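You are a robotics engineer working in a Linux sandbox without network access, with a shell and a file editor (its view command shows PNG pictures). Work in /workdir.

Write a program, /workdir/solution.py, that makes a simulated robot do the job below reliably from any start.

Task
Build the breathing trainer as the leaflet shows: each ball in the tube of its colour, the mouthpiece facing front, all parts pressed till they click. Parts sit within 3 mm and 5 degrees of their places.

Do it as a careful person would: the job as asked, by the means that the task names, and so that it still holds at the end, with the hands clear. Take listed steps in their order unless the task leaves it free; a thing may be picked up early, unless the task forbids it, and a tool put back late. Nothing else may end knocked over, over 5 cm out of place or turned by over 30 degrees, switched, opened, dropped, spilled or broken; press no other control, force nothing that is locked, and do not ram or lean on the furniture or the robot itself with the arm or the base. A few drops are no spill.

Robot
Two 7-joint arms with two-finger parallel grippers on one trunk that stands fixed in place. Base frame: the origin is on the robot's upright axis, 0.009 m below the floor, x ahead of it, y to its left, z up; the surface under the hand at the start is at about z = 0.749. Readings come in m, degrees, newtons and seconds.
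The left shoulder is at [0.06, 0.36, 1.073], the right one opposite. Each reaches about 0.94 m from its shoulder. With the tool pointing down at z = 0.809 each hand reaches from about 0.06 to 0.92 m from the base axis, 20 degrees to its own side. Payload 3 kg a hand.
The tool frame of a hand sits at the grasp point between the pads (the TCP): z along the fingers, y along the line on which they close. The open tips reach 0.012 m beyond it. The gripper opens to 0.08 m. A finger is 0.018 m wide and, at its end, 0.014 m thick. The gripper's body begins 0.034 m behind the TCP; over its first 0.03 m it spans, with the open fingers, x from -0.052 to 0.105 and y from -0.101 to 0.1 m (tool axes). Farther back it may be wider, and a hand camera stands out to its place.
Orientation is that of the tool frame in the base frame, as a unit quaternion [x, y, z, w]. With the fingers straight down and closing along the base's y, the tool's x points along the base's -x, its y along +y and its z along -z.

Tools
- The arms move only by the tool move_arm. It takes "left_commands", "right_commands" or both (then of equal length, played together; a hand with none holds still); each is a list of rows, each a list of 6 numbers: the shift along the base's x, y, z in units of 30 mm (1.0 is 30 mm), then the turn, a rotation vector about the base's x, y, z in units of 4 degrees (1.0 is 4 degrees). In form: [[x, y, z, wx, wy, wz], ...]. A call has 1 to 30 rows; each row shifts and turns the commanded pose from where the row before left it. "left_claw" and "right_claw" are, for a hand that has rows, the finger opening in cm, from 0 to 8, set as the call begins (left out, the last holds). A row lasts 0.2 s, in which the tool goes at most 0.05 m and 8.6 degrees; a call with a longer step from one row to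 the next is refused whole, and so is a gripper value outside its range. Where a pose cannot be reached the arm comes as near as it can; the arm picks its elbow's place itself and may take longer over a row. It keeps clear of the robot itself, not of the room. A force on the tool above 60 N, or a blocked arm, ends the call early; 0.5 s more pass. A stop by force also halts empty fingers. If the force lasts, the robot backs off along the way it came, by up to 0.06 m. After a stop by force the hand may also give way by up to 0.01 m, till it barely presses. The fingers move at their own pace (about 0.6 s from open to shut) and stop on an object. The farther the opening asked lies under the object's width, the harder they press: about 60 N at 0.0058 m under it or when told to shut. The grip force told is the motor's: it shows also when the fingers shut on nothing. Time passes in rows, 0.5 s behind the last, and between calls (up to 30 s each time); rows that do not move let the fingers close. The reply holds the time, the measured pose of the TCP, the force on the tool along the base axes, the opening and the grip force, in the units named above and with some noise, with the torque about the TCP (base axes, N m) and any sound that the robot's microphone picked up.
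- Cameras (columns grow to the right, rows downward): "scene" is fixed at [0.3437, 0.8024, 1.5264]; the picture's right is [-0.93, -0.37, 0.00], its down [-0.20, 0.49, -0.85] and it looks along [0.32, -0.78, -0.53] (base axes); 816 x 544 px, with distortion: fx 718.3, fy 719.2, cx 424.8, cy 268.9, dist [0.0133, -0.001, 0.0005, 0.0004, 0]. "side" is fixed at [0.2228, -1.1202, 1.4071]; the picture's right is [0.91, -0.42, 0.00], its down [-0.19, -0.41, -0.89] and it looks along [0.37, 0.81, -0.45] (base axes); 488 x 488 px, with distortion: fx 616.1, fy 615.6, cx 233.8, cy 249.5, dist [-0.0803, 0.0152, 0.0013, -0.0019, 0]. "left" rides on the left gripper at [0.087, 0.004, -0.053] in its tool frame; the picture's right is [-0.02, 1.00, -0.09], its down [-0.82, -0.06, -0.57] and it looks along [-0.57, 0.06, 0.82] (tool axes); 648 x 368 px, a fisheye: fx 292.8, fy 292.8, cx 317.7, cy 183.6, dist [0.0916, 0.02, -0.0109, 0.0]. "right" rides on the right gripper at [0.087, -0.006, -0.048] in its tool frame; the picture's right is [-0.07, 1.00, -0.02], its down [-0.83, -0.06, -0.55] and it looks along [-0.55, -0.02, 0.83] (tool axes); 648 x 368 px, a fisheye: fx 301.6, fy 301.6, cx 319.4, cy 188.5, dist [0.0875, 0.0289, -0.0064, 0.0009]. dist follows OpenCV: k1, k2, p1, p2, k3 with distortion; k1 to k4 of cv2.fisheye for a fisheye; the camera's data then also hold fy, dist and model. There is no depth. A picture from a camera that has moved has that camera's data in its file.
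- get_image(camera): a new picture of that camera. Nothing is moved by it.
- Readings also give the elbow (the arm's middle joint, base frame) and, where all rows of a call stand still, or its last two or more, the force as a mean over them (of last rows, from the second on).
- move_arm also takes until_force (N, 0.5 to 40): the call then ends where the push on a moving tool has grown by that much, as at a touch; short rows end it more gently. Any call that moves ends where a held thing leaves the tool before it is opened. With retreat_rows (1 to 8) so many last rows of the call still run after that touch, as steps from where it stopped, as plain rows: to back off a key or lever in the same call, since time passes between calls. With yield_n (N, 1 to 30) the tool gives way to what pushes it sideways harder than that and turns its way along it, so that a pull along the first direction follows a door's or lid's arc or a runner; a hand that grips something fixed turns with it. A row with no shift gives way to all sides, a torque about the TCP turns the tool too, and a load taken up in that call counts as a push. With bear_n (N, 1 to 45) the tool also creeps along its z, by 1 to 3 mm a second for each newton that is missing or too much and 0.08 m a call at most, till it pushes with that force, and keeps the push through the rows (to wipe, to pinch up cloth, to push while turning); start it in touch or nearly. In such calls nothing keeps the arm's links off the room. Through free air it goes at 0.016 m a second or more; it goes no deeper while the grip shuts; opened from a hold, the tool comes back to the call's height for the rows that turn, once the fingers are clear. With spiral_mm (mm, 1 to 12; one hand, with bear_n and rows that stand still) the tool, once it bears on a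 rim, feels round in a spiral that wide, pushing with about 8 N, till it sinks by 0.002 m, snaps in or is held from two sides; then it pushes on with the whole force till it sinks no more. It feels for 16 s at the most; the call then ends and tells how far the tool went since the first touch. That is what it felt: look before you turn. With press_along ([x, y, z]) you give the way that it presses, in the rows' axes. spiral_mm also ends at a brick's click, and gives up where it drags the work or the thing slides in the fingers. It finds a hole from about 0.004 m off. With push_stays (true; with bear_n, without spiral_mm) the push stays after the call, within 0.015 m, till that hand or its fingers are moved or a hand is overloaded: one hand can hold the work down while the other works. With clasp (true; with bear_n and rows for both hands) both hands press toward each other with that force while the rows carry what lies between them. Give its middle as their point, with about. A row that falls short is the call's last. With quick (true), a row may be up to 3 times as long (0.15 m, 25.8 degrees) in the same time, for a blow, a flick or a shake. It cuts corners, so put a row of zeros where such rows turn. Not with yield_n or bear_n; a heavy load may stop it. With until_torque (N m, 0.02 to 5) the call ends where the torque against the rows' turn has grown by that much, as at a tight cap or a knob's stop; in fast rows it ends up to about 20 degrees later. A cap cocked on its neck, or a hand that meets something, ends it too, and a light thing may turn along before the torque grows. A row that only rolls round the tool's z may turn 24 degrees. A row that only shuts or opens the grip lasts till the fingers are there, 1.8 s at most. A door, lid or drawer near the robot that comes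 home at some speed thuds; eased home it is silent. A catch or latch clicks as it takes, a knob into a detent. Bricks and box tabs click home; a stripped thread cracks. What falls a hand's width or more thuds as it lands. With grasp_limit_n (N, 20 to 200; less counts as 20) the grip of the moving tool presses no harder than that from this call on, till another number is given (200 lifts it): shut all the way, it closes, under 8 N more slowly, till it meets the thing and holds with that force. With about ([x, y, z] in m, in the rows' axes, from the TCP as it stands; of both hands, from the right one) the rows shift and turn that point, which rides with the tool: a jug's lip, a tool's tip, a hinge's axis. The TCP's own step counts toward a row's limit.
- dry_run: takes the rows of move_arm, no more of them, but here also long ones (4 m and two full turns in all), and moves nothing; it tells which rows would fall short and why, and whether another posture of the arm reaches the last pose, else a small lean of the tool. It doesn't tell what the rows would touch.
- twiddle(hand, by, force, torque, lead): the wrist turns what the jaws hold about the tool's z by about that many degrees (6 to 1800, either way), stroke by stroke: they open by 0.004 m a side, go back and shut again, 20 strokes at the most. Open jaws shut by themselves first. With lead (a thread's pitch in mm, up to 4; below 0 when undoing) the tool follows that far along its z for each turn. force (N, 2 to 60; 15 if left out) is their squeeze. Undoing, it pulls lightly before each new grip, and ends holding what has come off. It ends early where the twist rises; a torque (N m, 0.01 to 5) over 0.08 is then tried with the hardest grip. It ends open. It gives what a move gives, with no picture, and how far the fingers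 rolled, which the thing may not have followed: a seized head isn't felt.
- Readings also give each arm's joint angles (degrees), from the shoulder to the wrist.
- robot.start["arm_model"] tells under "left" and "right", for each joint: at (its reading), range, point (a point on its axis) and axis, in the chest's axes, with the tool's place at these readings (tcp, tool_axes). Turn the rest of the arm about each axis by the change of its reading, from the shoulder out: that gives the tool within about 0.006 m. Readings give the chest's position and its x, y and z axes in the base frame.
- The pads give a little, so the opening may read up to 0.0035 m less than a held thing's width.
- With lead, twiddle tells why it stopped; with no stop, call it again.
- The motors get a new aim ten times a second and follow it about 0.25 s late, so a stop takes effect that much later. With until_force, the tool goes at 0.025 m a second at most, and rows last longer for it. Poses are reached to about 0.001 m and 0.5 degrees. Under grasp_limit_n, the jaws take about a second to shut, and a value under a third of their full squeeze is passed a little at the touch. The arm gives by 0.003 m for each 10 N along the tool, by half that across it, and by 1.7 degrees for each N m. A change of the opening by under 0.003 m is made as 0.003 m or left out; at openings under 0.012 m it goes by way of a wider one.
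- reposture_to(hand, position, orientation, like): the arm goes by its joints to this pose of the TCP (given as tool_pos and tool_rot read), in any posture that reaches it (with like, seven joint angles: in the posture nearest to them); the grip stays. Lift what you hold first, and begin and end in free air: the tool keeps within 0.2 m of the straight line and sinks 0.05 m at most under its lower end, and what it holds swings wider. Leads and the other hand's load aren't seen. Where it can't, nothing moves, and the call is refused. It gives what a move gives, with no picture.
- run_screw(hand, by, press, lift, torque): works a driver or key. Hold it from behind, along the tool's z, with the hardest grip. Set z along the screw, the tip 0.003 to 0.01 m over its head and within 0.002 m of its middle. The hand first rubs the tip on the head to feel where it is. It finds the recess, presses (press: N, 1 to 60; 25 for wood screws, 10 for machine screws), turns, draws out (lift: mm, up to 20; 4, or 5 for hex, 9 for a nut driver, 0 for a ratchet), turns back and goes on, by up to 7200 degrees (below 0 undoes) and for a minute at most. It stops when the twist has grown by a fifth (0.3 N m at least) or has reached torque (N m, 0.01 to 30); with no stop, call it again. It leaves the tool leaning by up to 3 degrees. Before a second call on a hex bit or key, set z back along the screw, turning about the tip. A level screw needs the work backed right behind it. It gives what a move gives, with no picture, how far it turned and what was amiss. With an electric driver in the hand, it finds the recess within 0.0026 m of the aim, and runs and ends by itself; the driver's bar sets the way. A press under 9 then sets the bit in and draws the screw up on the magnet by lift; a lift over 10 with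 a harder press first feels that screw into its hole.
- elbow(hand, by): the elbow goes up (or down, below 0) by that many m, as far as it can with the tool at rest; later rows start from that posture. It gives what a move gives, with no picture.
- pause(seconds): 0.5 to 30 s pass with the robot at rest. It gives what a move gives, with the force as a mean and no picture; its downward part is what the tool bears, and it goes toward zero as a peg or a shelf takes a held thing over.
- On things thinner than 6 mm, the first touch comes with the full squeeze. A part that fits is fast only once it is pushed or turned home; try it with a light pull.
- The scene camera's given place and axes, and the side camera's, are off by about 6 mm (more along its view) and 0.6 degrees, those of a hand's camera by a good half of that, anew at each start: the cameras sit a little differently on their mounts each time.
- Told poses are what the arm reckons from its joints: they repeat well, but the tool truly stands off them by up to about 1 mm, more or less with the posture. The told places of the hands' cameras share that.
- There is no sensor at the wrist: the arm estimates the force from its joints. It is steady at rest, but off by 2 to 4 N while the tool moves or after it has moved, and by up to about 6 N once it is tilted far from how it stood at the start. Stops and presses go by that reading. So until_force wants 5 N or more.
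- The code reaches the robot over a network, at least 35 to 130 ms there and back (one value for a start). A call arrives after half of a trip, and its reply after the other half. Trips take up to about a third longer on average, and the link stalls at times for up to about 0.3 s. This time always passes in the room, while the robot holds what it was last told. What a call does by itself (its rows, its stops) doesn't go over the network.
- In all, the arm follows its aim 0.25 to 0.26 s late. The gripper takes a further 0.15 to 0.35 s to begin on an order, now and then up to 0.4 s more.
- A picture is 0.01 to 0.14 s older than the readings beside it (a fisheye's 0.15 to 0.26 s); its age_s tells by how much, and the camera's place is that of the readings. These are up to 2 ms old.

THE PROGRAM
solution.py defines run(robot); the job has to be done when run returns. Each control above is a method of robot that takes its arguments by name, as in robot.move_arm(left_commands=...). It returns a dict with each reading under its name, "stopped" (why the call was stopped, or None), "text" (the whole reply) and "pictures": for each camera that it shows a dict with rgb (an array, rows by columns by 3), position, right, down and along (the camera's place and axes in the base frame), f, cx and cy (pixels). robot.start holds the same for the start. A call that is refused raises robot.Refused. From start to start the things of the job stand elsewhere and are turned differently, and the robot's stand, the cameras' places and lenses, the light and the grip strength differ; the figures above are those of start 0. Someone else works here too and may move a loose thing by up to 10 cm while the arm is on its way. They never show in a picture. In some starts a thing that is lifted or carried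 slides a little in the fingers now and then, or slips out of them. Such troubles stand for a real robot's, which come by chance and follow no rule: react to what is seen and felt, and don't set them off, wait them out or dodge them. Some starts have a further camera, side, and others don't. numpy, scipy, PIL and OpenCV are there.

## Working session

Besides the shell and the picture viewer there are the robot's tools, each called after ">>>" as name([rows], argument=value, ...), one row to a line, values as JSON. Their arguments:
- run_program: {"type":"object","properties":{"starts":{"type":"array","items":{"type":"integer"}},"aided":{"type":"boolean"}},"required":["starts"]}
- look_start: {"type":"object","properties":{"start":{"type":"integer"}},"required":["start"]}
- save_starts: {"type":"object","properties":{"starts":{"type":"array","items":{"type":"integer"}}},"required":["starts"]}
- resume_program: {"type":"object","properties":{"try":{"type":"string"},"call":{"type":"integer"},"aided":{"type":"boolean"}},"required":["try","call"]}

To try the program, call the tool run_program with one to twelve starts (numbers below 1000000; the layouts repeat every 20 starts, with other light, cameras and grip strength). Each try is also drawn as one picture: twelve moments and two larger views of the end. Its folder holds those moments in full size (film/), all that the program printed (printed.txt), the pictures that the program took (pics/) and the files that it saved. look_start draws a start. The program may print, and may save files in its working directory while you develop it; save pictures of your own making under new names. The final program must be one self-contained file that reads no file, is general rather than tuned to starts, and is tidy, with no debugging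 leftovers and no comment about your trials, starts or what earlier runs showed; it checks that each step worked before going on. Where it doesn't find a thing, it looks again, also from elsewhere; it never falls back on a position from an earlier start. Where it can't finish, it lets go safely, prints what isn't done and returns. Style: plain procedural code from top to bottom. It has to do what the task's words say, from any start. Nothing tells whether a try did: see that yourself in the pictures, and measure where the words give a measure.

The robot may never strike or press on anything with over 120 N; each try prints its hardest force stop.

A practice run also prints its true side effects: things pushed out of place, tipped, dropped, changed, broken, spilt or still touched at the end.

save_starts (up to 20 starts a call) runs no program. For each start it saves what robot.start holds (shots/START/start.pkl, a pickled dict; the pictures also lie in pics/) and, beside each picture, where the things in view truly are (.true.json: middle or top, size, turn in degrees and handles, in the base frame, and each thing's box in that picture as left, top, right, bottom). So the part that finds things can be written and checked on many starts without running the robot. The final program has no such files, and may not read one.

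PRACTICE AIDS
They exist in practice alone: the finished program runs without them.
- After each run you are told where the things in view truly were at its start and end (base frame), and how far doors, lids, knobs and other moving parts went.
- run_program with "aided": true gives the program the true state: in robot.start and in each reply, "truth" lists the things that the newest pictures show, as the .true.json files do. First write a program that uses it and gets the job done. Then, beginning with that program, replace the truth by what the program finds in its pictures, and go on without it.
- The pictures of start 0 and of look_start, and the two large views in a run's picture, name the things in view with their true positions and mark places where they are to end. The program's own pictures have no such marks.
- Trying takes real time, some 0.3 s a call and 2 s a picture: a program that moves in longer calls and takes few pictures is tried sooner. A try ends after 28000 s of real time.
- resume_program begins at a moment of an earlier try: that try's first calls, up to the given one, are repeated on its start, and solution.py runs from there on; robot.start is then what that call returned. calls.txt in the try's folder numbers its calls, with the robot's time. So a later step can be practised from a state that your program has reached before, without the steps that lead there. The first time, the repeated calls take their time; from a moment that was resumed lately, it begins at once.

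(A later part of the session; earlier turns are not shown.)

```bash
cd /workdir && ls && wc -l src/*.py dev/*.py && python3 dev/lint.py
```

```text
dev
pics
runs
shots
solution.py
src
start0
v
    87 src/p1_basics.py
   226 src/p2_models.py
   385 src/p3_vision.py
   153 src/p4_arms.py
   221 src/p5_room.py
   247 src/p6_find.py
   197 src/p7_plan.py
   256 src/p8_handle.py
   244 src/p9_build.py
    12 dev/between.py
    43 dev/cam.py
    33 dev/collect.py
    20 dev/collect2.py
    14 dev/ed.py
    19 dev/f1.py
    14 dev/f2.py
    35 dev/f3.py
    77 dev/harness.py
    10 dev/lay.py
     6 dev/lay2.py
    38 dev/lib0.py
    34 dev/lint.py
    13 dev/mont.py
    48 dev/off.py
    11 dev/post.py
    96 dev/shape.py
    13 dev/slip.py
    20 dev/sm.py
    25 dev/t1.py
    14 dev/t2.py
    10 dev/t3.py
     7 dev/t4.py
    20 dev/t5.py
    16 dev/t6.py
    16 dev/t7.py
    16 dev/t8.py
    27 dev/t9.py
    77 dev/x1.py
    17 dev/x_ball.py
  2817 total
unused: []
long lines []
```

```bash
cd /workdir && cat src/p1*.py src/p2*.py src/p3*.py
```

```text
"""Builds the breathing trainer: tubes, balls, top, filter and mouthpiece, in the leaflet's order.

Parts are found by colour and measured by fitting their outlines in the hand cameras' pictures.
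Lengths are in metres, angles in degrees, poses are 4 x 4 matrices in the base frame.
"""
from itertools import permutations, product

import cv2
import numpy as np
from scipy import ndimage
from scipy.spatial import ConvexHull, cKDTree
from scipy.spatial.transform import Rotation

HANDS = ("left", "right")
OTHER = {"left": "right", "right": "left"}
SIDE = {"left": 1.0, "right": -1.0}
COLOURS = ("red", "yellow", "green")
EX, EY, UP = np.eye(3)
FINGERS_DOWN = np.diag([-1.0, 1.0, -1.0])


class Setback(Exception):
    """A step did not work as planned."""


# ---------------------------------------------------------------- geometry

def unit(v):
    v = np.asarray(v, float)
    return v / (np.linalg.norm(v, axis=-1, keepdims=True) + 1e-12)


def turn(axis, degrees):
    return Rotation.from_rotvec(np.radians(degrees) * np.asarray(axis, float)).as_matrix()


def frame(rotation=np.eye(3), position=(0.0, 0.0, 0.0)):
    pose = np.eye(4)
    pose[:3, :3] = rotation
    pose[:3, 3] = position
    return pose


def shifted(pose, by):
    pose = np.array(pose)
    pose[..., :3, 3] += by
    return pose


def apply(pose, points):
    return np.asarray(points, float) @ pose[:3, :3].T + pose[:3, 3]


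def unapply(pose, points):
    return (np.asarray(points, float) - pose[:3, 3]) @ pose[:3, :3]


def angle_between(a, b):
    return np.degrees(np.arccos(np.clip(np.sum(unit(a) * unit(b), axis=-1), -1, 1)))


def heading(v):
    return np.degrees(np.arctan2(v[..., 1], v[..., 0]))


def wrap(degrees):
    return (degrees + 180.0) % 360.0 - 180.0


def swing(a, b):
    """The least rotation that takes direction a to direction b."""
    axis = np.cross(a, b)
    if np.linalg.norm(axis) < 1e-9:
        axis = np.cross(a, [0.6, 0.8, 0.0])
    return turn(unit(axis), angle_between(a, b))


def ramp(x, low, high):
    return np.clip((x - low) / (high - low), 0.0, 1.0)


def best_first(scored):
    return sorted(scored, key=lambda entry: -entry[0])


def cheapest(*plans):
    return min(plans, key=lambda plan: plan[0])


# ---------------------------------------------------------------- part shapes (drawn in mm, at scale 1)

# Hue, its tolerance, and the saturations over which a paint's match rises and falls again.
PAINTS = {
    "red": (0, 13, 0.28, 0.50, 2.0, 3.0),
    "yellow": (47, 9, 0.45, 0.68, 2.0, 3.0),
    "green": (126, 25, 0.22, 0.45, 2.0, 3.0),
    "blue": (206, 12, 0.22, 0.48, 2.0, 3.0),
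    "teal": (168, 16, 0.12, 0.28, 0.62, 0.8),
    "orange": (18, 9, 0.24, 0.45, 2.0, 3.0),
    "white": (0, 180, -2.0, -1.0, 0.10, 0.30),
    "clear": (0, 180, -2.0, -1.0, 0.07, 0.19),
    "dark": (0, 180, -2.0, -1.0, 0.35, 0.6),
}
PAINT = {name: k for k, name in enumerate(PAINTS)}
PAINT_TABLE = np.array(list(PAINTS.values()), np.float32)
SMOOTH, CREASE, PRINT = range(3)

PITCH, ROW_Y, POST_Y, PORT_Y = 43.0, 14.2, 43.2, -35.6  # places on the base; its front is -y
DECK, POST_TOP, PORT_TOP = 24.0, 115.0, 38.0
TUBE_RADIUS, TUBE_LENGTH, BALL_RADIUS, FILTER_HEIGHT = 14.5, 105.0, 10.5, 48.0
SEATS = {"tube": (ROW_Y, 10.0, 14.0), "ball": (ROW_Y, 20.5, 105.0), "top": (ROW_Y + 10.0, 107.0, 8.0),
         "filter": (PORT_Y, DECK, 14.0), "mouthpiece": (PORT_Y, 58.0, 14.0)}  # y, z and depth
SPOUT = frame(turn(EX, 55.0), (0.0, 0.0, 24.6))


def circle(radius, z, x=0.0, y=0.0, count=32):
    a = np.arange(count) * 2 * np.pi / count
    return np.stack([x + radius * np.cos(a), y + radius * np.sin(a), np.full(count, z)], 1)


def lathe(profile, x=0.0, y=0.0):
    return np.vstack([circle(radius, z, x, y) for radius, z in profile])


def sphere(radius, z):
    a = np.radians(np.arange(-82.5, 83, 15))
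    return lathe(zip(1.005 * radius * np.cos(a), z + 1.005 * radius * np.sin(a)))


def slab(length, width, height, radius=8.0):
    a = np.radians([90 * corner + 22.5 * k for corner in range(4) for k in range(5)])
    x = np.repeat([1, -1, -1, 1], 5) * (length / 2 - radius) + radius * np.cos(a)
    y = np.repeat([1, 1, -1, -1], 5) * (width / 2 - radius) + radius * np.sin(a)
    return np.vstack([np.stack([x, y, np.full(20, z)], 1) for z in (0.0, height)])


def spout_oval(half_width, half_height, along):
    return apply(SPOUT, circle(1.0, along) * [half_width, half_height, 1.0])


def strokes(a, b, face1, face2, outward, kind, paint):
    """Cuts edges into short strokes that can be looked for in a picture."""
    count = np.ceil(np.linalg.norm(b - a, axis=1) / 1.6).astype(int)
    edge = np.repeat(np.arange(len(a)), count)
    index = np.arange(len(edge)) - np.repeat(np.cumsum(count) - count, count)
    step = (b - a)[edge] / count[edge, None]
    return {"at": a[edge] + step * (index[:, None] + 0.5), "step": step, "face1": face1[edge],
            "face2": face2[edge], "outward": outward[edge], "kind": kind[edge],
            "paint": np.full(len(edge), PAINT[paint])}


def solid(points, paint):
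    """A convex piece: its edges, its bounding planes and points on its skin."""
    hull = ConvexHull(points)
    normals = hull.equations[:, :3]
    face, neighbour = np.repeat(np.arange(len(normals)), 3), hull.neighbors.ravel()
    a, b = (points[hull.simplices[:, order].ravel()] for order in ([1, 2, 0], [2, 0, 1]))
    bend = angle_between(normals[face], normals[neighbour])
    real = (face < neighbour) & (bend > 0.1)
    face1, face2 = normals[face[real]], normals[neighbour[real]]
    edges = strokes(a[real], b[real], face1, face2, face1 + face2, np.where(bend[real] > 36, CREASE, SMOOTH), paint)
    shares = np.array([(i, j, 40 - i - j) for i in range(41) for j in range(41 - i)]) / 40
    skin = (shares @ points[hull.simplices]).reshape(-1, 3)
    kept = np.unique(np.round(skin / 3.5), axis=0, return_index=True)[1]
    return {"edges": edges, "planes": np.unique(hull.equations.round(5), axis=0), "corners": points,
            "skin": skin[kept], "normals": normals[kept // len(shares)], "paint": paint}


def printed(points, paint, normal=UP, hole=False):
    """A closed outline on a flat face, painted inside (outside for a hole)."""
    ahead, normals = np.roll(points, -1, 0), np.tile(normal, (len(points), 1))
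    outward = ((points + ahead) / 2 - points.mean(0)) * (-1 if hole else 1)
    return {"edges": strokes(points, ahead, normals, normals, outward, np.full(len(points), PRINT), paint)}


def patch(piece, count=60):
    """Some of a piece's skin, to be checked for its paint."""
    chosen = np.random.default_rng(0).permutation(len(piece["skin"]))[:count]
    return piece["skin"][chosen], piece["normals"][chosen], piece["paint"]


def flat_patch(points, paint):
    return points, np.tile(UP, (len(points), 1)), paint


def shape(kind, pieces, patches, beacon, rests, round_about_z=False):
    """beacon: paint, place and radius of what shows from afar. rests: what points up as the part lies."""
    solids = [piece for piece in pieces if "planes" in piece]
    corners = np.vstack([piece["corners"] for piece in solids])
    middle = (corners.min(0) + corners.max(0)) / 2
    model = {key: np.concatenate([piece["edges"][key] for piece in pieces]) for key in pieces[0]["edges"]}
    return dict(model, type=kind, corners=corners, middle=middle, patches=patches, beacon=beacon,
                radius=np.linalg.norm(corners - middle, axis=1).max(), rests=unit(rests), round=round_about_z,
                skin=np.vstack([piece["skin"] for piece in solids]),
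                solids=[piece["planes"] for piece in solids],
                opaque=[piece["planes"] for piece in solids if piece["paint"] != "clear"])


def base_shape(order):
    pieces = [solid(slab(140, 112, DECK), "blue"),
              solid(lathe([(6, DECK), (6, POST_TOP - 1.5), (4.5, POST_TOP)], 0, POST_Y), "blue"),
              solid(lathe([(10.9, DECK), (10.9, PORT_TOP - 1.8), (9.1, PORT_TOP)], 0, PORT_Y), "blue"),
              printed(circle(8.1, PORT_TOP, 0, PORT_Y), "dark")]
    patches = [patch(pieces[0], 150), patch(pieces[1], 30)]
    for k, colour in enumerate(order):
        x = (k - 1) * PITCH
        pieces += [printed(circle(20.3, DECK + 0.1, x, ROW_Y), colour),
                   printed(circle(16.3, DECK + 0.1, x, ROW_Y), colour, hole=True)]
        patches.append(flat_patch(circle(18.3, DECK, x, ROW_Y, 16), colour))
    return shape("base", pieces, patches, ("blue", (0, 0, DECK), 60), [UP])


def top_shape(order):
    pieces = [solid(slab(128, 58, 18), "blue"), printed(circle(8, 0, 0, 19), "blue", -UP)]
    patches = [patch(pieces[0], 150)]
    for k, colour in enumerate(order):
        middle = np.array([(k - 1) * PITCH, -11.5, 18.1])
        arrow = circle(11.5, 0, count=3) @ turn(UP, -90).T
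        pieces += [printed(middle + arrow, colour), printed(circle(16.5, 0, middle[0], -10), "blue", -UP)]
        patches.append(flat_patch(middle + 0.4 * arrow, colour))
    return shape("top", pieces, patches, ("blue", (0, 0, 12), 35), [UP, -UP])


def tube_shape(colour):
    pieces = [solid(lathe([(TUBE_RADIUS + 0.1, 65.5), (TUBE_RADIUS + 0.1, 87.4)]), colour),
              solid(lathe([(TUBE_RADIUS - 0.3, 0), (TUBE_RADIUS - 0.3, TUBE_LENGTH)]), "clear")]
    return shape("tube", pieces, [patch(piece) for piece in pieces], (colour, (0, 0, 76.5), 14), [UP, EX, -UP], True)


def ball_shape(colour):
    piece = solid(sphere(BALL_RADIUS, 0), colour)
    return shape("ball", [piece], [patch(piece)], (colour, (0, 0, 0), 11), [UP], True)


def filter_shape():
    pieces = [solid(lathe([(24.1, 23), (24.1, 27)]), "orange"),
              solid(lathe([(14.3, 16), (24, 20), (24, 30), (11, 34)]), "white"),
              solid(lathe([(11, 34), (11, FILTER_HEIGHT - 1.5), (9.7, FILTER_HEIGHT)]), "white"),
              solid(lathe([(14.3, 0), (14.3, 20)]), "white"),
              printed(circle(8.8, FILTER_HEIGHT), "white", hole=True)]
    patches = [(circle(24, 25), circle(1, 0), "orange"), patch(pieces[1]), patch(pieces[2], 20)]
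    return shape("filter", pieces, patches, ("white", (0, 0, 28), 20), [UP, (0.9, 0, 0.44), (0.8, 0, -0.6), -UP], True)


def mouthpiece_shape():
    pieces = [solid(lathe([(14.3, 0), (14.3, 18), (11.5, 20.3)]), "teal"),
              solid(sphere(10.5, 23), "teal"),
              solid(np.vstack([spout_oval(9.9, 8.4, 0), spout_oval(12.6, 8.8, 14), spout_oval(13.9, 9.2, 30)]), "teal"),
              solid(np.vstack([spout_oval(14.7, 10.3, 29.5), spout_oval(14.7, 10.3, 32)]), "teal"),
              printed(spout_oval(11.8, 7.8, 32), "teal", SPOUT[:3, 2]),
              printed(circle(12.3, 0), "teal", -UP)]
    on_back = [turn(SPOUT[:3, 2], roll) @ turn(EX, 142) @ UP for roll in (0, -25, 25, -55, 55, -90, 90)]
    return shape("mouthpiece", pieces, [patch(pieces[k], 50) for k in (0, 2, 3)], ("teal", (0, -8, 25), 20), [UP] + on_back)


def scaled(model, scale):
    """A shape in metres, at this kit's size."""
    k = scale / 1000
    result = dict(model, **{key: model[key] * k for key in ("at", "step", "corners", "middle", "radius", "skin")})
    for key in ("solids", "opaque"):
        result[key] = [planes * [1, 1, 1, k] for planes in model[key]]
    result["patches"] = [(points * k, normals, paint) for points, normals, paint in model["patches"]]
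    paint, place, radius = model["beacon"]
    result["beacon"] = (paint, np.array(place) * k, radius * k)
    return result


def kit_shapes(order):
    """order: the sockets' colours from left to right."""
    shapes = {"base": base_shape(order), "top": top_shape(order)}
    shapes.update({colour + " tube": tube_shape(colour) for colour in COLOURS})
    shapes.update({"mouthpiece": mouthpiece_shape(), "filter": filter_shape()})
    shapes.update({colour + " ball": ball_shape(colour) for colour in COLOURS})
    return shapes


def set_scale(job, scale):
    job["scale"] = scale
    job["models"] = {name: scaled(model, scale) for name, model in job["shapes"].items()}


def resting(job, name, rotation, place):
    """The pose of a part that lies on the bench with its middle over a place."""
    model = job["models"][name]
    position = np.array([place[0], place[1], 0.0]) - rotation @ model["middle"]
    position[2] = job["bench"] - (model["corners"] @ rotation[2]).min()
    return frame(rotation, position)


def middle_of(job, name):
    return apply(job["poses"][name], job["models"][name]["middle"])


def gap_to(job, name, points):
    """About how far points are outside a part."""
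    local = unapply(job["poses"][name], points)
    return np.min([(local @ planes[:, :3].T + planes[:, 3]).max(-1) for planes in job["models"][name]["solids"]], 0)


def seat_of(job, name):
    """Where a part belongs on the base, and how deep it goes in."""
    colour, kind = name.split()[0], job["models"][name]["type"]
    x = PITCH * (job["order"].index(colour) - 1) if colour in COLOURS else 0.0
    y, z, depth = SEATS[kind]
    millimetre = job["scale"] / 1000
    return job["poses"]["base"] @ frame(position=np.array([x, y, z]) * millimetre), depth * millimetre


def set_pose(job, name, pose):
    """Notes a part's pose; what is fitted to the base goes with it."""
    job["poses"][name] = pose
    for fitted in job["fitted"]:
        job["poses"][fitted] = seat_of(job, fitted)[0]


# ---------------------------------------------------------------- pictures

BENCH_COLOUR = np.array([0.68, 0.63, 0.56])
CELL = 0.004
GRID = np.stack(np.meshgrid(np.arange(0.36, 1.06, CELL), np.arange(-0.76, 0.68, CELL), indexing="ij"), -1)


def make_view(job, camera, picture):
    """A picture with its camera's told pose, and where the hands were."""
    u, _, vt = np.linalg.svd(np.array([picture["right"], picture["down"], picture["along"]]).T)
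    grain = cv2.Sobel(cv2.GaussianBlur(picture["rgb"].astype(np.float32), (0, 0), 0.6), -1, 1, 0) / 8
    return dict(picture, camera=camera, told=frame(u @ vt, picture["position"]),
                noise=max(0.5, np.percentile(np.linalg.norm(grain, axis=2), 40)),
                hands={hand: (tool_pose(job, hand), opening(job, hand)) for hand in HANDS})


def camera_pose(job, view):
    return view["told"] @ job["mounts"].get(view["camera"], np.eye(4))


def to_pixels(view, local):
    x, y, z = np.moveaxis(local, -1, 0)
    k = [float(value) for value in view["dist"]]
    if view["model"] == "fisheye":
        radius = np.sqrt(x * x + y * y) + 1e-9
        angle = np.arctan2(radius, z)
        square = np.minimum(angle * angle, 1.7)
        stretch = angle * (1 + square * (k[0] + square * (k[1] + square * (k[2] + square * k[3])))) / radius
        u, v = x * stretch, y * stretch
    else:
        x, y = x / np.maximum(z, 0.01), y / np.maximum(z, 0.01)
        square = np.minimum(x * x + y * y, 1.0)
        stretch = 1 + square * (k[0] + square * (k[1] + square * k[4]))
        u = x * stretch + 2 * k[2] * x * y + k[3] * (square + 2 * x * x)
        v = y * stretch + 2 * k[3] * x * y + k[2] * (square + 2 * y * y)
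    return np.stack([view["f"] * u + view["cx"], view["fy"] * v + view["cy"]], -1)
< truncated lines 352-428 >
...          model = job["models"][name]
            near = np.linalg.norm(np.cross(rays, middle_of(job, name) - eye), axis=1) < model["radius"] + 0.002
            for planes in model["opaque"] if near.any() else []:
                hidden[near] |= behind(planes, unapply(pose, eye), unapply(pose, points[near]), 0.0005)
    return hidden


# ---------------------------------------------------------------- fitting outlines

def outline(job, view, name, pose):
    """A part's visible strokes, about one to three pixels: their indices, points and weights."""
    model = job["models"][name]
    eye = unapply(pose, camera_pose(job, view)[:3, 3])
    front1, front2 = (np.sum((eye - model["at"]) * model[key], 1) > 0 for key in ("face1", "face2"))
    index = np.nonzero((front1 != front2) | (front1 & (model["kind"] != SMOOTH)))[0]
    sight = model["at"][index] - eye
    length = view["f"] * np.linalg.norm(np.cross(model["step"][index], sight), axis=1) / np.sum(sight ** 2, 1)
    index = index[np.diff(np.floor(np.cumsum(np.minimum(length / 2.5, 1.0))), prepend=0) > 0]
    index = index[in_picture(view, project(job, view, apply(pose, model["at"][index])), 4)]
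    for planes in model["opaque"]:
        index = index[~behind(planes, eye, model["at"][index], -0.00025)]
    points = apply(pose, model["at"][index])
    shown = ~(behind_hands(job, view, points) | behind_parts(job, view, points, name))
    return index[shown], points[shown], (front1 & front2 & (model["kind"] == CREASE))[index[shown]]


def find_edges(job, view, name, pose, reach):
    """Looks across each stroke of an outline for edges: their offsets (in pixels, or 0.6 mm if that is more)
    and how likely each is."""
    model, eye = job["models"][name], camera_pose(job, view)[:3, 3]
    index, points, inner = outline(job, view, name, pose)
    if len(index) < 6:
        return None
    along = unit(model["step"][index] @ pose[:3, :3].T)
    across = unit(np.cross(along, points - eye))
    across *= np.where(np.sum(across * (model["outward"][index] @ pose[:3, :3].T), 1) < 0, -1, 1)[:, None]
    pixels, ahead, aside = project(job, view, np.array([points, points + 1e-4 * along, points + 1e-4 * across]))
    tangent = unit(ahead - pixels)
    normal = tangent[:, ::-1] * [1, -1]
    gain = np.sum(normal * (aside - pixels), 1) / 1e-4
    stride = np.maximum(1.0, 0.0006 * np.abs(gain))[:, None]
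    normal, tangent = normal * np.sign(gain)[:, None] * stride, tangent * stride

    steps = np.arange(-reach - 2, reach + 2.1, 0.5)
    lines = pixels[:, None] + steps[:, None] * normal[:, None]
    profile = sum(colours_at(job, view, lines + k * tangent[:, None]) for k in (-1, 0, 1)) / 3
    slope = ndimage.gaussian_filter1d(profile / job["gains"][view["camera"]], 1.2, axis=1, order=1)
    slope = 2 * np.linalg.norm(slope, axis=2)
    before, here, after = slope[:, 3:-5], slope[:, 4:-4], slope[:, 5:-3]
    offsets = steps[4:-4] + np.clip(0.25 * (before - after) / np.minimum(before - 2 * here + after, -1e-6), -0.3, 0.3)
    strength = ((here > before) & (here >= after)) * ramp(here / view["noise"], 2.0, 6.0)
    strength *= ramp(here / (ndimage.maximum_filter1d(slope, 11, axis=1)[:, 4:-4] + 1e-6), 0.15, 0.6)

    paint = model["paint"][index]
    match = paint_match(profile, paint)
    inside, outside = match[:, 1:-7], match[:, 7:-1]
    coloured = np.where(inner[:, None], 0.4 * inside * outside, np.maximum(inside - outside, 0.25 * inside)) + 0.02
    plain = 0.15 + 0.35 * np.maximum(inside, ramp(inside - outside, 0.0, 0.5))
    likely = strength * np.where((paint >= PAINT["white"])[:, None], plain, coloured)
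    return {"points": points, "pull": across * np.abs(gain)[:, None] / stride, "offsets": offsets,
            "likely": likely, "paint": paint, "view": view}


def edges_in(job, views, name, pose, reach):
    return list(filter(None, (find_edges(job, view, name, pose, reach) for view in views)))


def agreement(job, name, pose, views):
    """From 0 to 1, how much of an outline lies on fitting edges; each paint counts about alike."""
    found = edges_in(job, views, name, pose, 3)
    if not found:
        return 0.0
    likely, offsets, paint = (np.concatenate([edges[key] for edges in found]) for key in ("likely", "offsets", "paint"))
    hits = (ramp(likely, 0.02, 0.25) * ramp(np.abs(offsets), 1.8, 0.6)).max(1)
    weight = np.bincount(paint)[paint] ** -0.5
    return float(np.sum(hits * weight) / (np.sum(weight) + 0.5))


def small_motion(x):
    return frame(turn(x[3:], 1.0), x[:3])


def motion_columns(edges, about):
    """Pixels that each stroke moves per unit of shift and turn in a frame's axes."""
    lever = np.radians(np.cross(edges["points"] - about[:3, 3], edges["pull"]))
    return np.hstack([edges["pull"] @ about[:3, :3], lever @ about[:3, :3]])


def solve_edges(found, columns, spread, so_far, reach):
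    """The change that brings strokes onto their likeliest edges, held back by the prior's spread."""
    offsets, likely = (np.vstack([edges[key] for edges in found]) for key in ("offsets", "likely"))
    best = np.argsort(-likely, axis=1)[:, :4]
    offsets, likely = np.take_along_axis(offsets, best, 1), np.take_along_axis(likely, best, 1)
    change = np.zeros(len(spread))
    for blur in np.geomspace(0.6 * reach, max(0.5, 0.15 * reach), 8):
        belief = likely * np.exp(-0.5 * ((offsets - (columns @ change)[:, None]) / blur) ** 2)
        belief /= belief.sum(1, keepdims=True) + 0.15
        normal = columns.T @ (columns * belief.sum(1)[:, None]) + np.diag(spread ** -2.0)
        change = np.linalg.solve(normal, columns.T @ (belief * offsets).sum(1) - so_far / spread ** 2)
    return change


def fit(job, name, guess, views, about, spread, reaches=(7, 4, 2)):
    """Refines a pose. spread: how far it may shift and turn in the frame about. Gives pose and agreement."""
    pose, total = guess, np.zeros(6)
    for reach in reaches:
        found = edges_in(job, views, name, pose, reach)
        if not found:
            return guess, 0.0
        columns = np.vstack([motion_columns(edges, about) for edges in found])
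        total += solve_edges(found, columns, np.array(spread, float), total, reach)
        pose = about @ small_motion(total) @ np.linalg.inv(about) @ guess
    return pose, agreement(job, name, pose, views)


def fit_on_bench(job, name, guess, views, reaches=(7, 4, 2)):
    model = job["models"][name]
    rocks = model["type"] in ("mouthpiece", "filter") and abs(guess[2, 2]) < 0.97
    rise = 0.01 if model["type"] == "ball" else 0.002 if rocks else 0.0005
    tilt = 20.0 if rocks else 0.05
    spin = 0.01 if model["round"] and abs(guess[2, 2]) > 0.97 else 20.0
    about = frame(position=apply(guess, model["middle"]))
    return fit(job, name, guess, views, about, (0.02, 0.02, rise, tilt, tilt, spin), reaches)


def calibrate(job, views, reaches, rise):
    """Fits the base, the kit's scale and the hand cameras' seats together. rise: the doubt in the bench's height."""
    seat = [0.002] * 3 + [0.2] * 3
    spread = np.array([0.02, 0.02, rise, 0.02, 0.02, 10.0, 0.05] + seat + seat)
    total = np.zeros(len(spread))
    for reach in reaches:
        pose = job["poses"]["base"]
        found = edges_in(job, views, "base", pose, reach)
        columns = np.vstack([np.hstack(
            [motion_columns(edges, pose), np.sum(edges["pull"] * (edges["points"] - pose[:3, 3]), 1)[:, None]]
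            + [-motion_columns(edges, camera_pose(job, edges["view"])) * (edges["view"]["camera"] == hand)
               for hand in HANDS]) for edges in found])
        change = solve_edges(found, columns, spread, total, reach)
        total += change
        job["poses"]["base"] = pose @ small_motion(change[:6] * [1, 1, 1, 0, 0, 1])
        set_scale(job, job["scale"] * (1 + change[6]))
        for hand, part in zip(HANDS, (change[7:13], change[13:])):
            job["mounts"][hand] = job["mounts"][hand] @ small_motion(part)
    job["bench"] = job["poses"]["base"][2, 3]


# ---------------------------------------------------------------- searching for parts

def paint_score(job, name, poses, views):
    """For each pose, how well the pictures show the part's paints where it would have them."""
    scores = []
    for points, normals, paint in job["models"][name]["patches"]:
        placed = points @ poses[:, :3, :3].transpose(0, 2, 1) + poses[:, None, :3, 3]
        facing = normals @ poses[:, :3, :3].transpose(0, 2, 1)
        good, seen = 0.3, 1.0
        for view in views:
            pixels = project(job, view, placed)
            toward = np.sum(facing * unit(camera_pose(job, view)[:3, 3] - placed), -1)
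            shown = in_picture(view, pixels) & (toward > 0.15)
            good = good + np.sum(shown * paint_match(colours_at(job, view, pixels), PAINT[paint]), 1)
            seen = seen + shown.sum(1)
        scores.append(good / seen)
    return np.mean(scores, 0)


def plan_view(job, view, height):
    """A picture laid on a level plane, and which cells of it the camera saw."""
    points = grid_at(height)
    pixels = project(job, view, points)
    coarse = points[::3, ::3]
    hidden = behind_hands(job, view, coarse.reshape(-1, 3)).reshape(coarse.shape[:2])
    hidden = np.kron(hidden, np.ones((3, 3), bool))[:GRID.shape[0], :GRID.shape[1]]
    return colours_at(job, view, pixels), in_picture(view, pixels) & ~hidden


def paint_spots(job, views, paint, height, radius):
    """The places at a height where most pictures show a blot of a paint, each with its strength."""
    total, seen = 0.0, 0.5
    for view in views:
        colours, shown = plan_view(job, view, height)
        match = paint_match(colours, PAINT[paint]) * (colours.min(2) ** 2 if paint == "white" else 1)
        total, seen = total + shown * match, seen + shown
    share = total / seen
    blot = cv2.GaussianBlur(share, (0, 0), 0.7 * radius / CELL) - cv2.GaussianBlur(share, (0, 0), 1.4 * radius / CELL)
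    peaks = (blot == ndimage.maximum_filter(blot, int(2 * radius / CELL) + 1)) & (blot > max(0.003, 0.08 * blot.max()))
    return best_first(zip(blot[peaks], grid_at(height)[peaks]))[:40]


def beacon_spots(job, name, views, height, near):
    """Blots that may be a part's: near a place if one is given, in reach, and not on another part."""
    paint, _, radius = job["models"][name]["beacon"]
    found = [(strength, spot) for strength, spot in paint_spots(job, views, paint, height, radius)
             if (near is None or np.linalg.norm((spot - near)[:2]) < 0.2) and reach_to(job, spot) < 0.95
             and all(gap_to(job, other, spot) > 0 for other in job["poses"] if other != name)]
    return found[:10 if paint == "white" else 5]


def best_views(job, views, point, count):
    """Near pictures of a point from unlike directions."""
    points = point[None]
    views = [view for view in views
             if in_picture(view, project(job, view, point), 15) and not behind_hands(job, view, points)[0]]
    sights = [camera_pose(job, view)[:3, 3] - point for view in views]
    costs, chosen = np.array([np.linalg.norm(sight) / view["f"] for sight, view in zip(sights, views)]), []
    for _ in range(min(count, len(views))):
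        k = costs.argmin()
        chosen.append(views[k])
        costs *= 1 + 0.6 * ramp(angle_between(np.array(sights), sights[k]), 35, 5)
        costs[k] = np.inf
    return chosen


def guesses_at(job, name, rest, spot, views):
    """The likeliest few poses of a part that rests in one way with its beacon near a spot."""
    model = job["models"][name]
    _, beacon, radius = model["beacon"]
    views = best_views(job, views, spot, 4)
    if not views:
        return []
    yaws = [0] if model["round"] and abs(rest[2]) > 0.97 else range(0, 360, 10)
    steps = np.linspace(-1, 1, 3 if radius < 0.022 and len(yaws) > 1 else 5) * min(0.3 * radius, 0.009)
    jitter = np.array([(x, y, 0) for x in steps for y in steps])
    poses = []
    for yaw in yaws:
        rotation = turn(UP, yaw) @ swing(rest, UP)
        poses.append(shifted([frame(rotation, spot - rotation @ beacon)] * len(jitter), jitter))
    scores = paint_score(job, name, np.vstack(poses), views).reshape(len(yaws), -1)
    best = scores.max(1)
    peaks = np.nonzero(best == ndimage.maximum_filter1d(best, 5, mode="wrap"))[0]
    return [(best[k], poses[k][scores[k].argmax()], views) for k in peaks[np.argsort(-best[peaks])[:3]]]


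def rated(job, name, guess, views, tumbled=False):
    """A guess fitted to the pictures, and its merit: how well outline and paints agree with them."""
    model = job["models"][name]
    reaches = (14, 9, 6, 4, 2) if tumbled or model["type"] in ("base", "top") else (7, 4, 2)
    if tumbled:
        spread = (0.02, 0.02, 0.02, 20.0, 20.0, 0.01 if model["round"] else 20.0)
        pose, agreed = fit(job, name, guess, views, guess @ frame(position=model["middle"]), spread, reaches)
    else:
        pose, agreed = fit_on_bench(job, name, guess, views, reaches)
    beside = [shifted(pose, 0.02 * way) for way in (0, EX, -EX, EY, -EY)]
    painted = paint_score(job, name, np.array(beside), views)
    if model["type"] == "ball":
        agreed *= ramp(painted[1:].mean(), 0.7, 0.25)  # not part of a larger thing of its colour
    return agreed * (0.5 + 0.5 * ramp(painted[0], 0.15, 0.45)) - 0.04 * tumbled, pose


def search(job, name, views, near=None):
    """Looks for a part that stands or lies on the bench. Gives merits and poses, the likeliest first."""
    model, guesses, spots = job["models"][name], [], {}
    for rest in model["rests"]:
        height = apply(resting(job, name, swing(rest, UP), (0, 0)), model["beacon"][1])[2] + 0.005 * ("ball" in name)
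        level = round((height - job["bench"]) / 0.02)
        if level not in spots:
            spots[level] = beacon_spots(job, name, views, height, near)
        for _, spot in spots[level]:
            guesses += guesses_at(job, name, rest, np.append(spot[:2], height), views)
    upright, others = ([guess for guess in best_first(guesses) if (guess[1][2, 2] > 0.97) == wanted]
                       for wanted in (True, False))
    return best_first(rated(job, name, pose, close) for _, pose, close in upright[:8] + others[:10])


def search_tumbled(job, name, views, near):
    """Looks near a place for a part that leans on something or lies on top of it."""
    spots = best_first(spot for lift in (0.012, 0.022, 0.034, 0.048, 0.065, 0.085, 0.105, 0.135)
                       for spot in beacon_spots(job, name, views, job["bench"] + lift, near))
    turns = ([0], range(0, 181, 12)) if job["models"][name]["round"] else (range(0, 360, 45), range(15, 180, 25))
    rests = [UP] if "ball" in name else [turn(UP, yaw) @ turn(EY, tilt) @ UP for yaw, tilt in product(*turns)]
    guesses = [guess for _, spot in spots[:5] for rest in rests for guess in guesses_at(job, name, rest, spot, views)]
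    return best_first(rated(job, name, pose, close, True) for _, pose, close in best_first(guesses)[:24])
```

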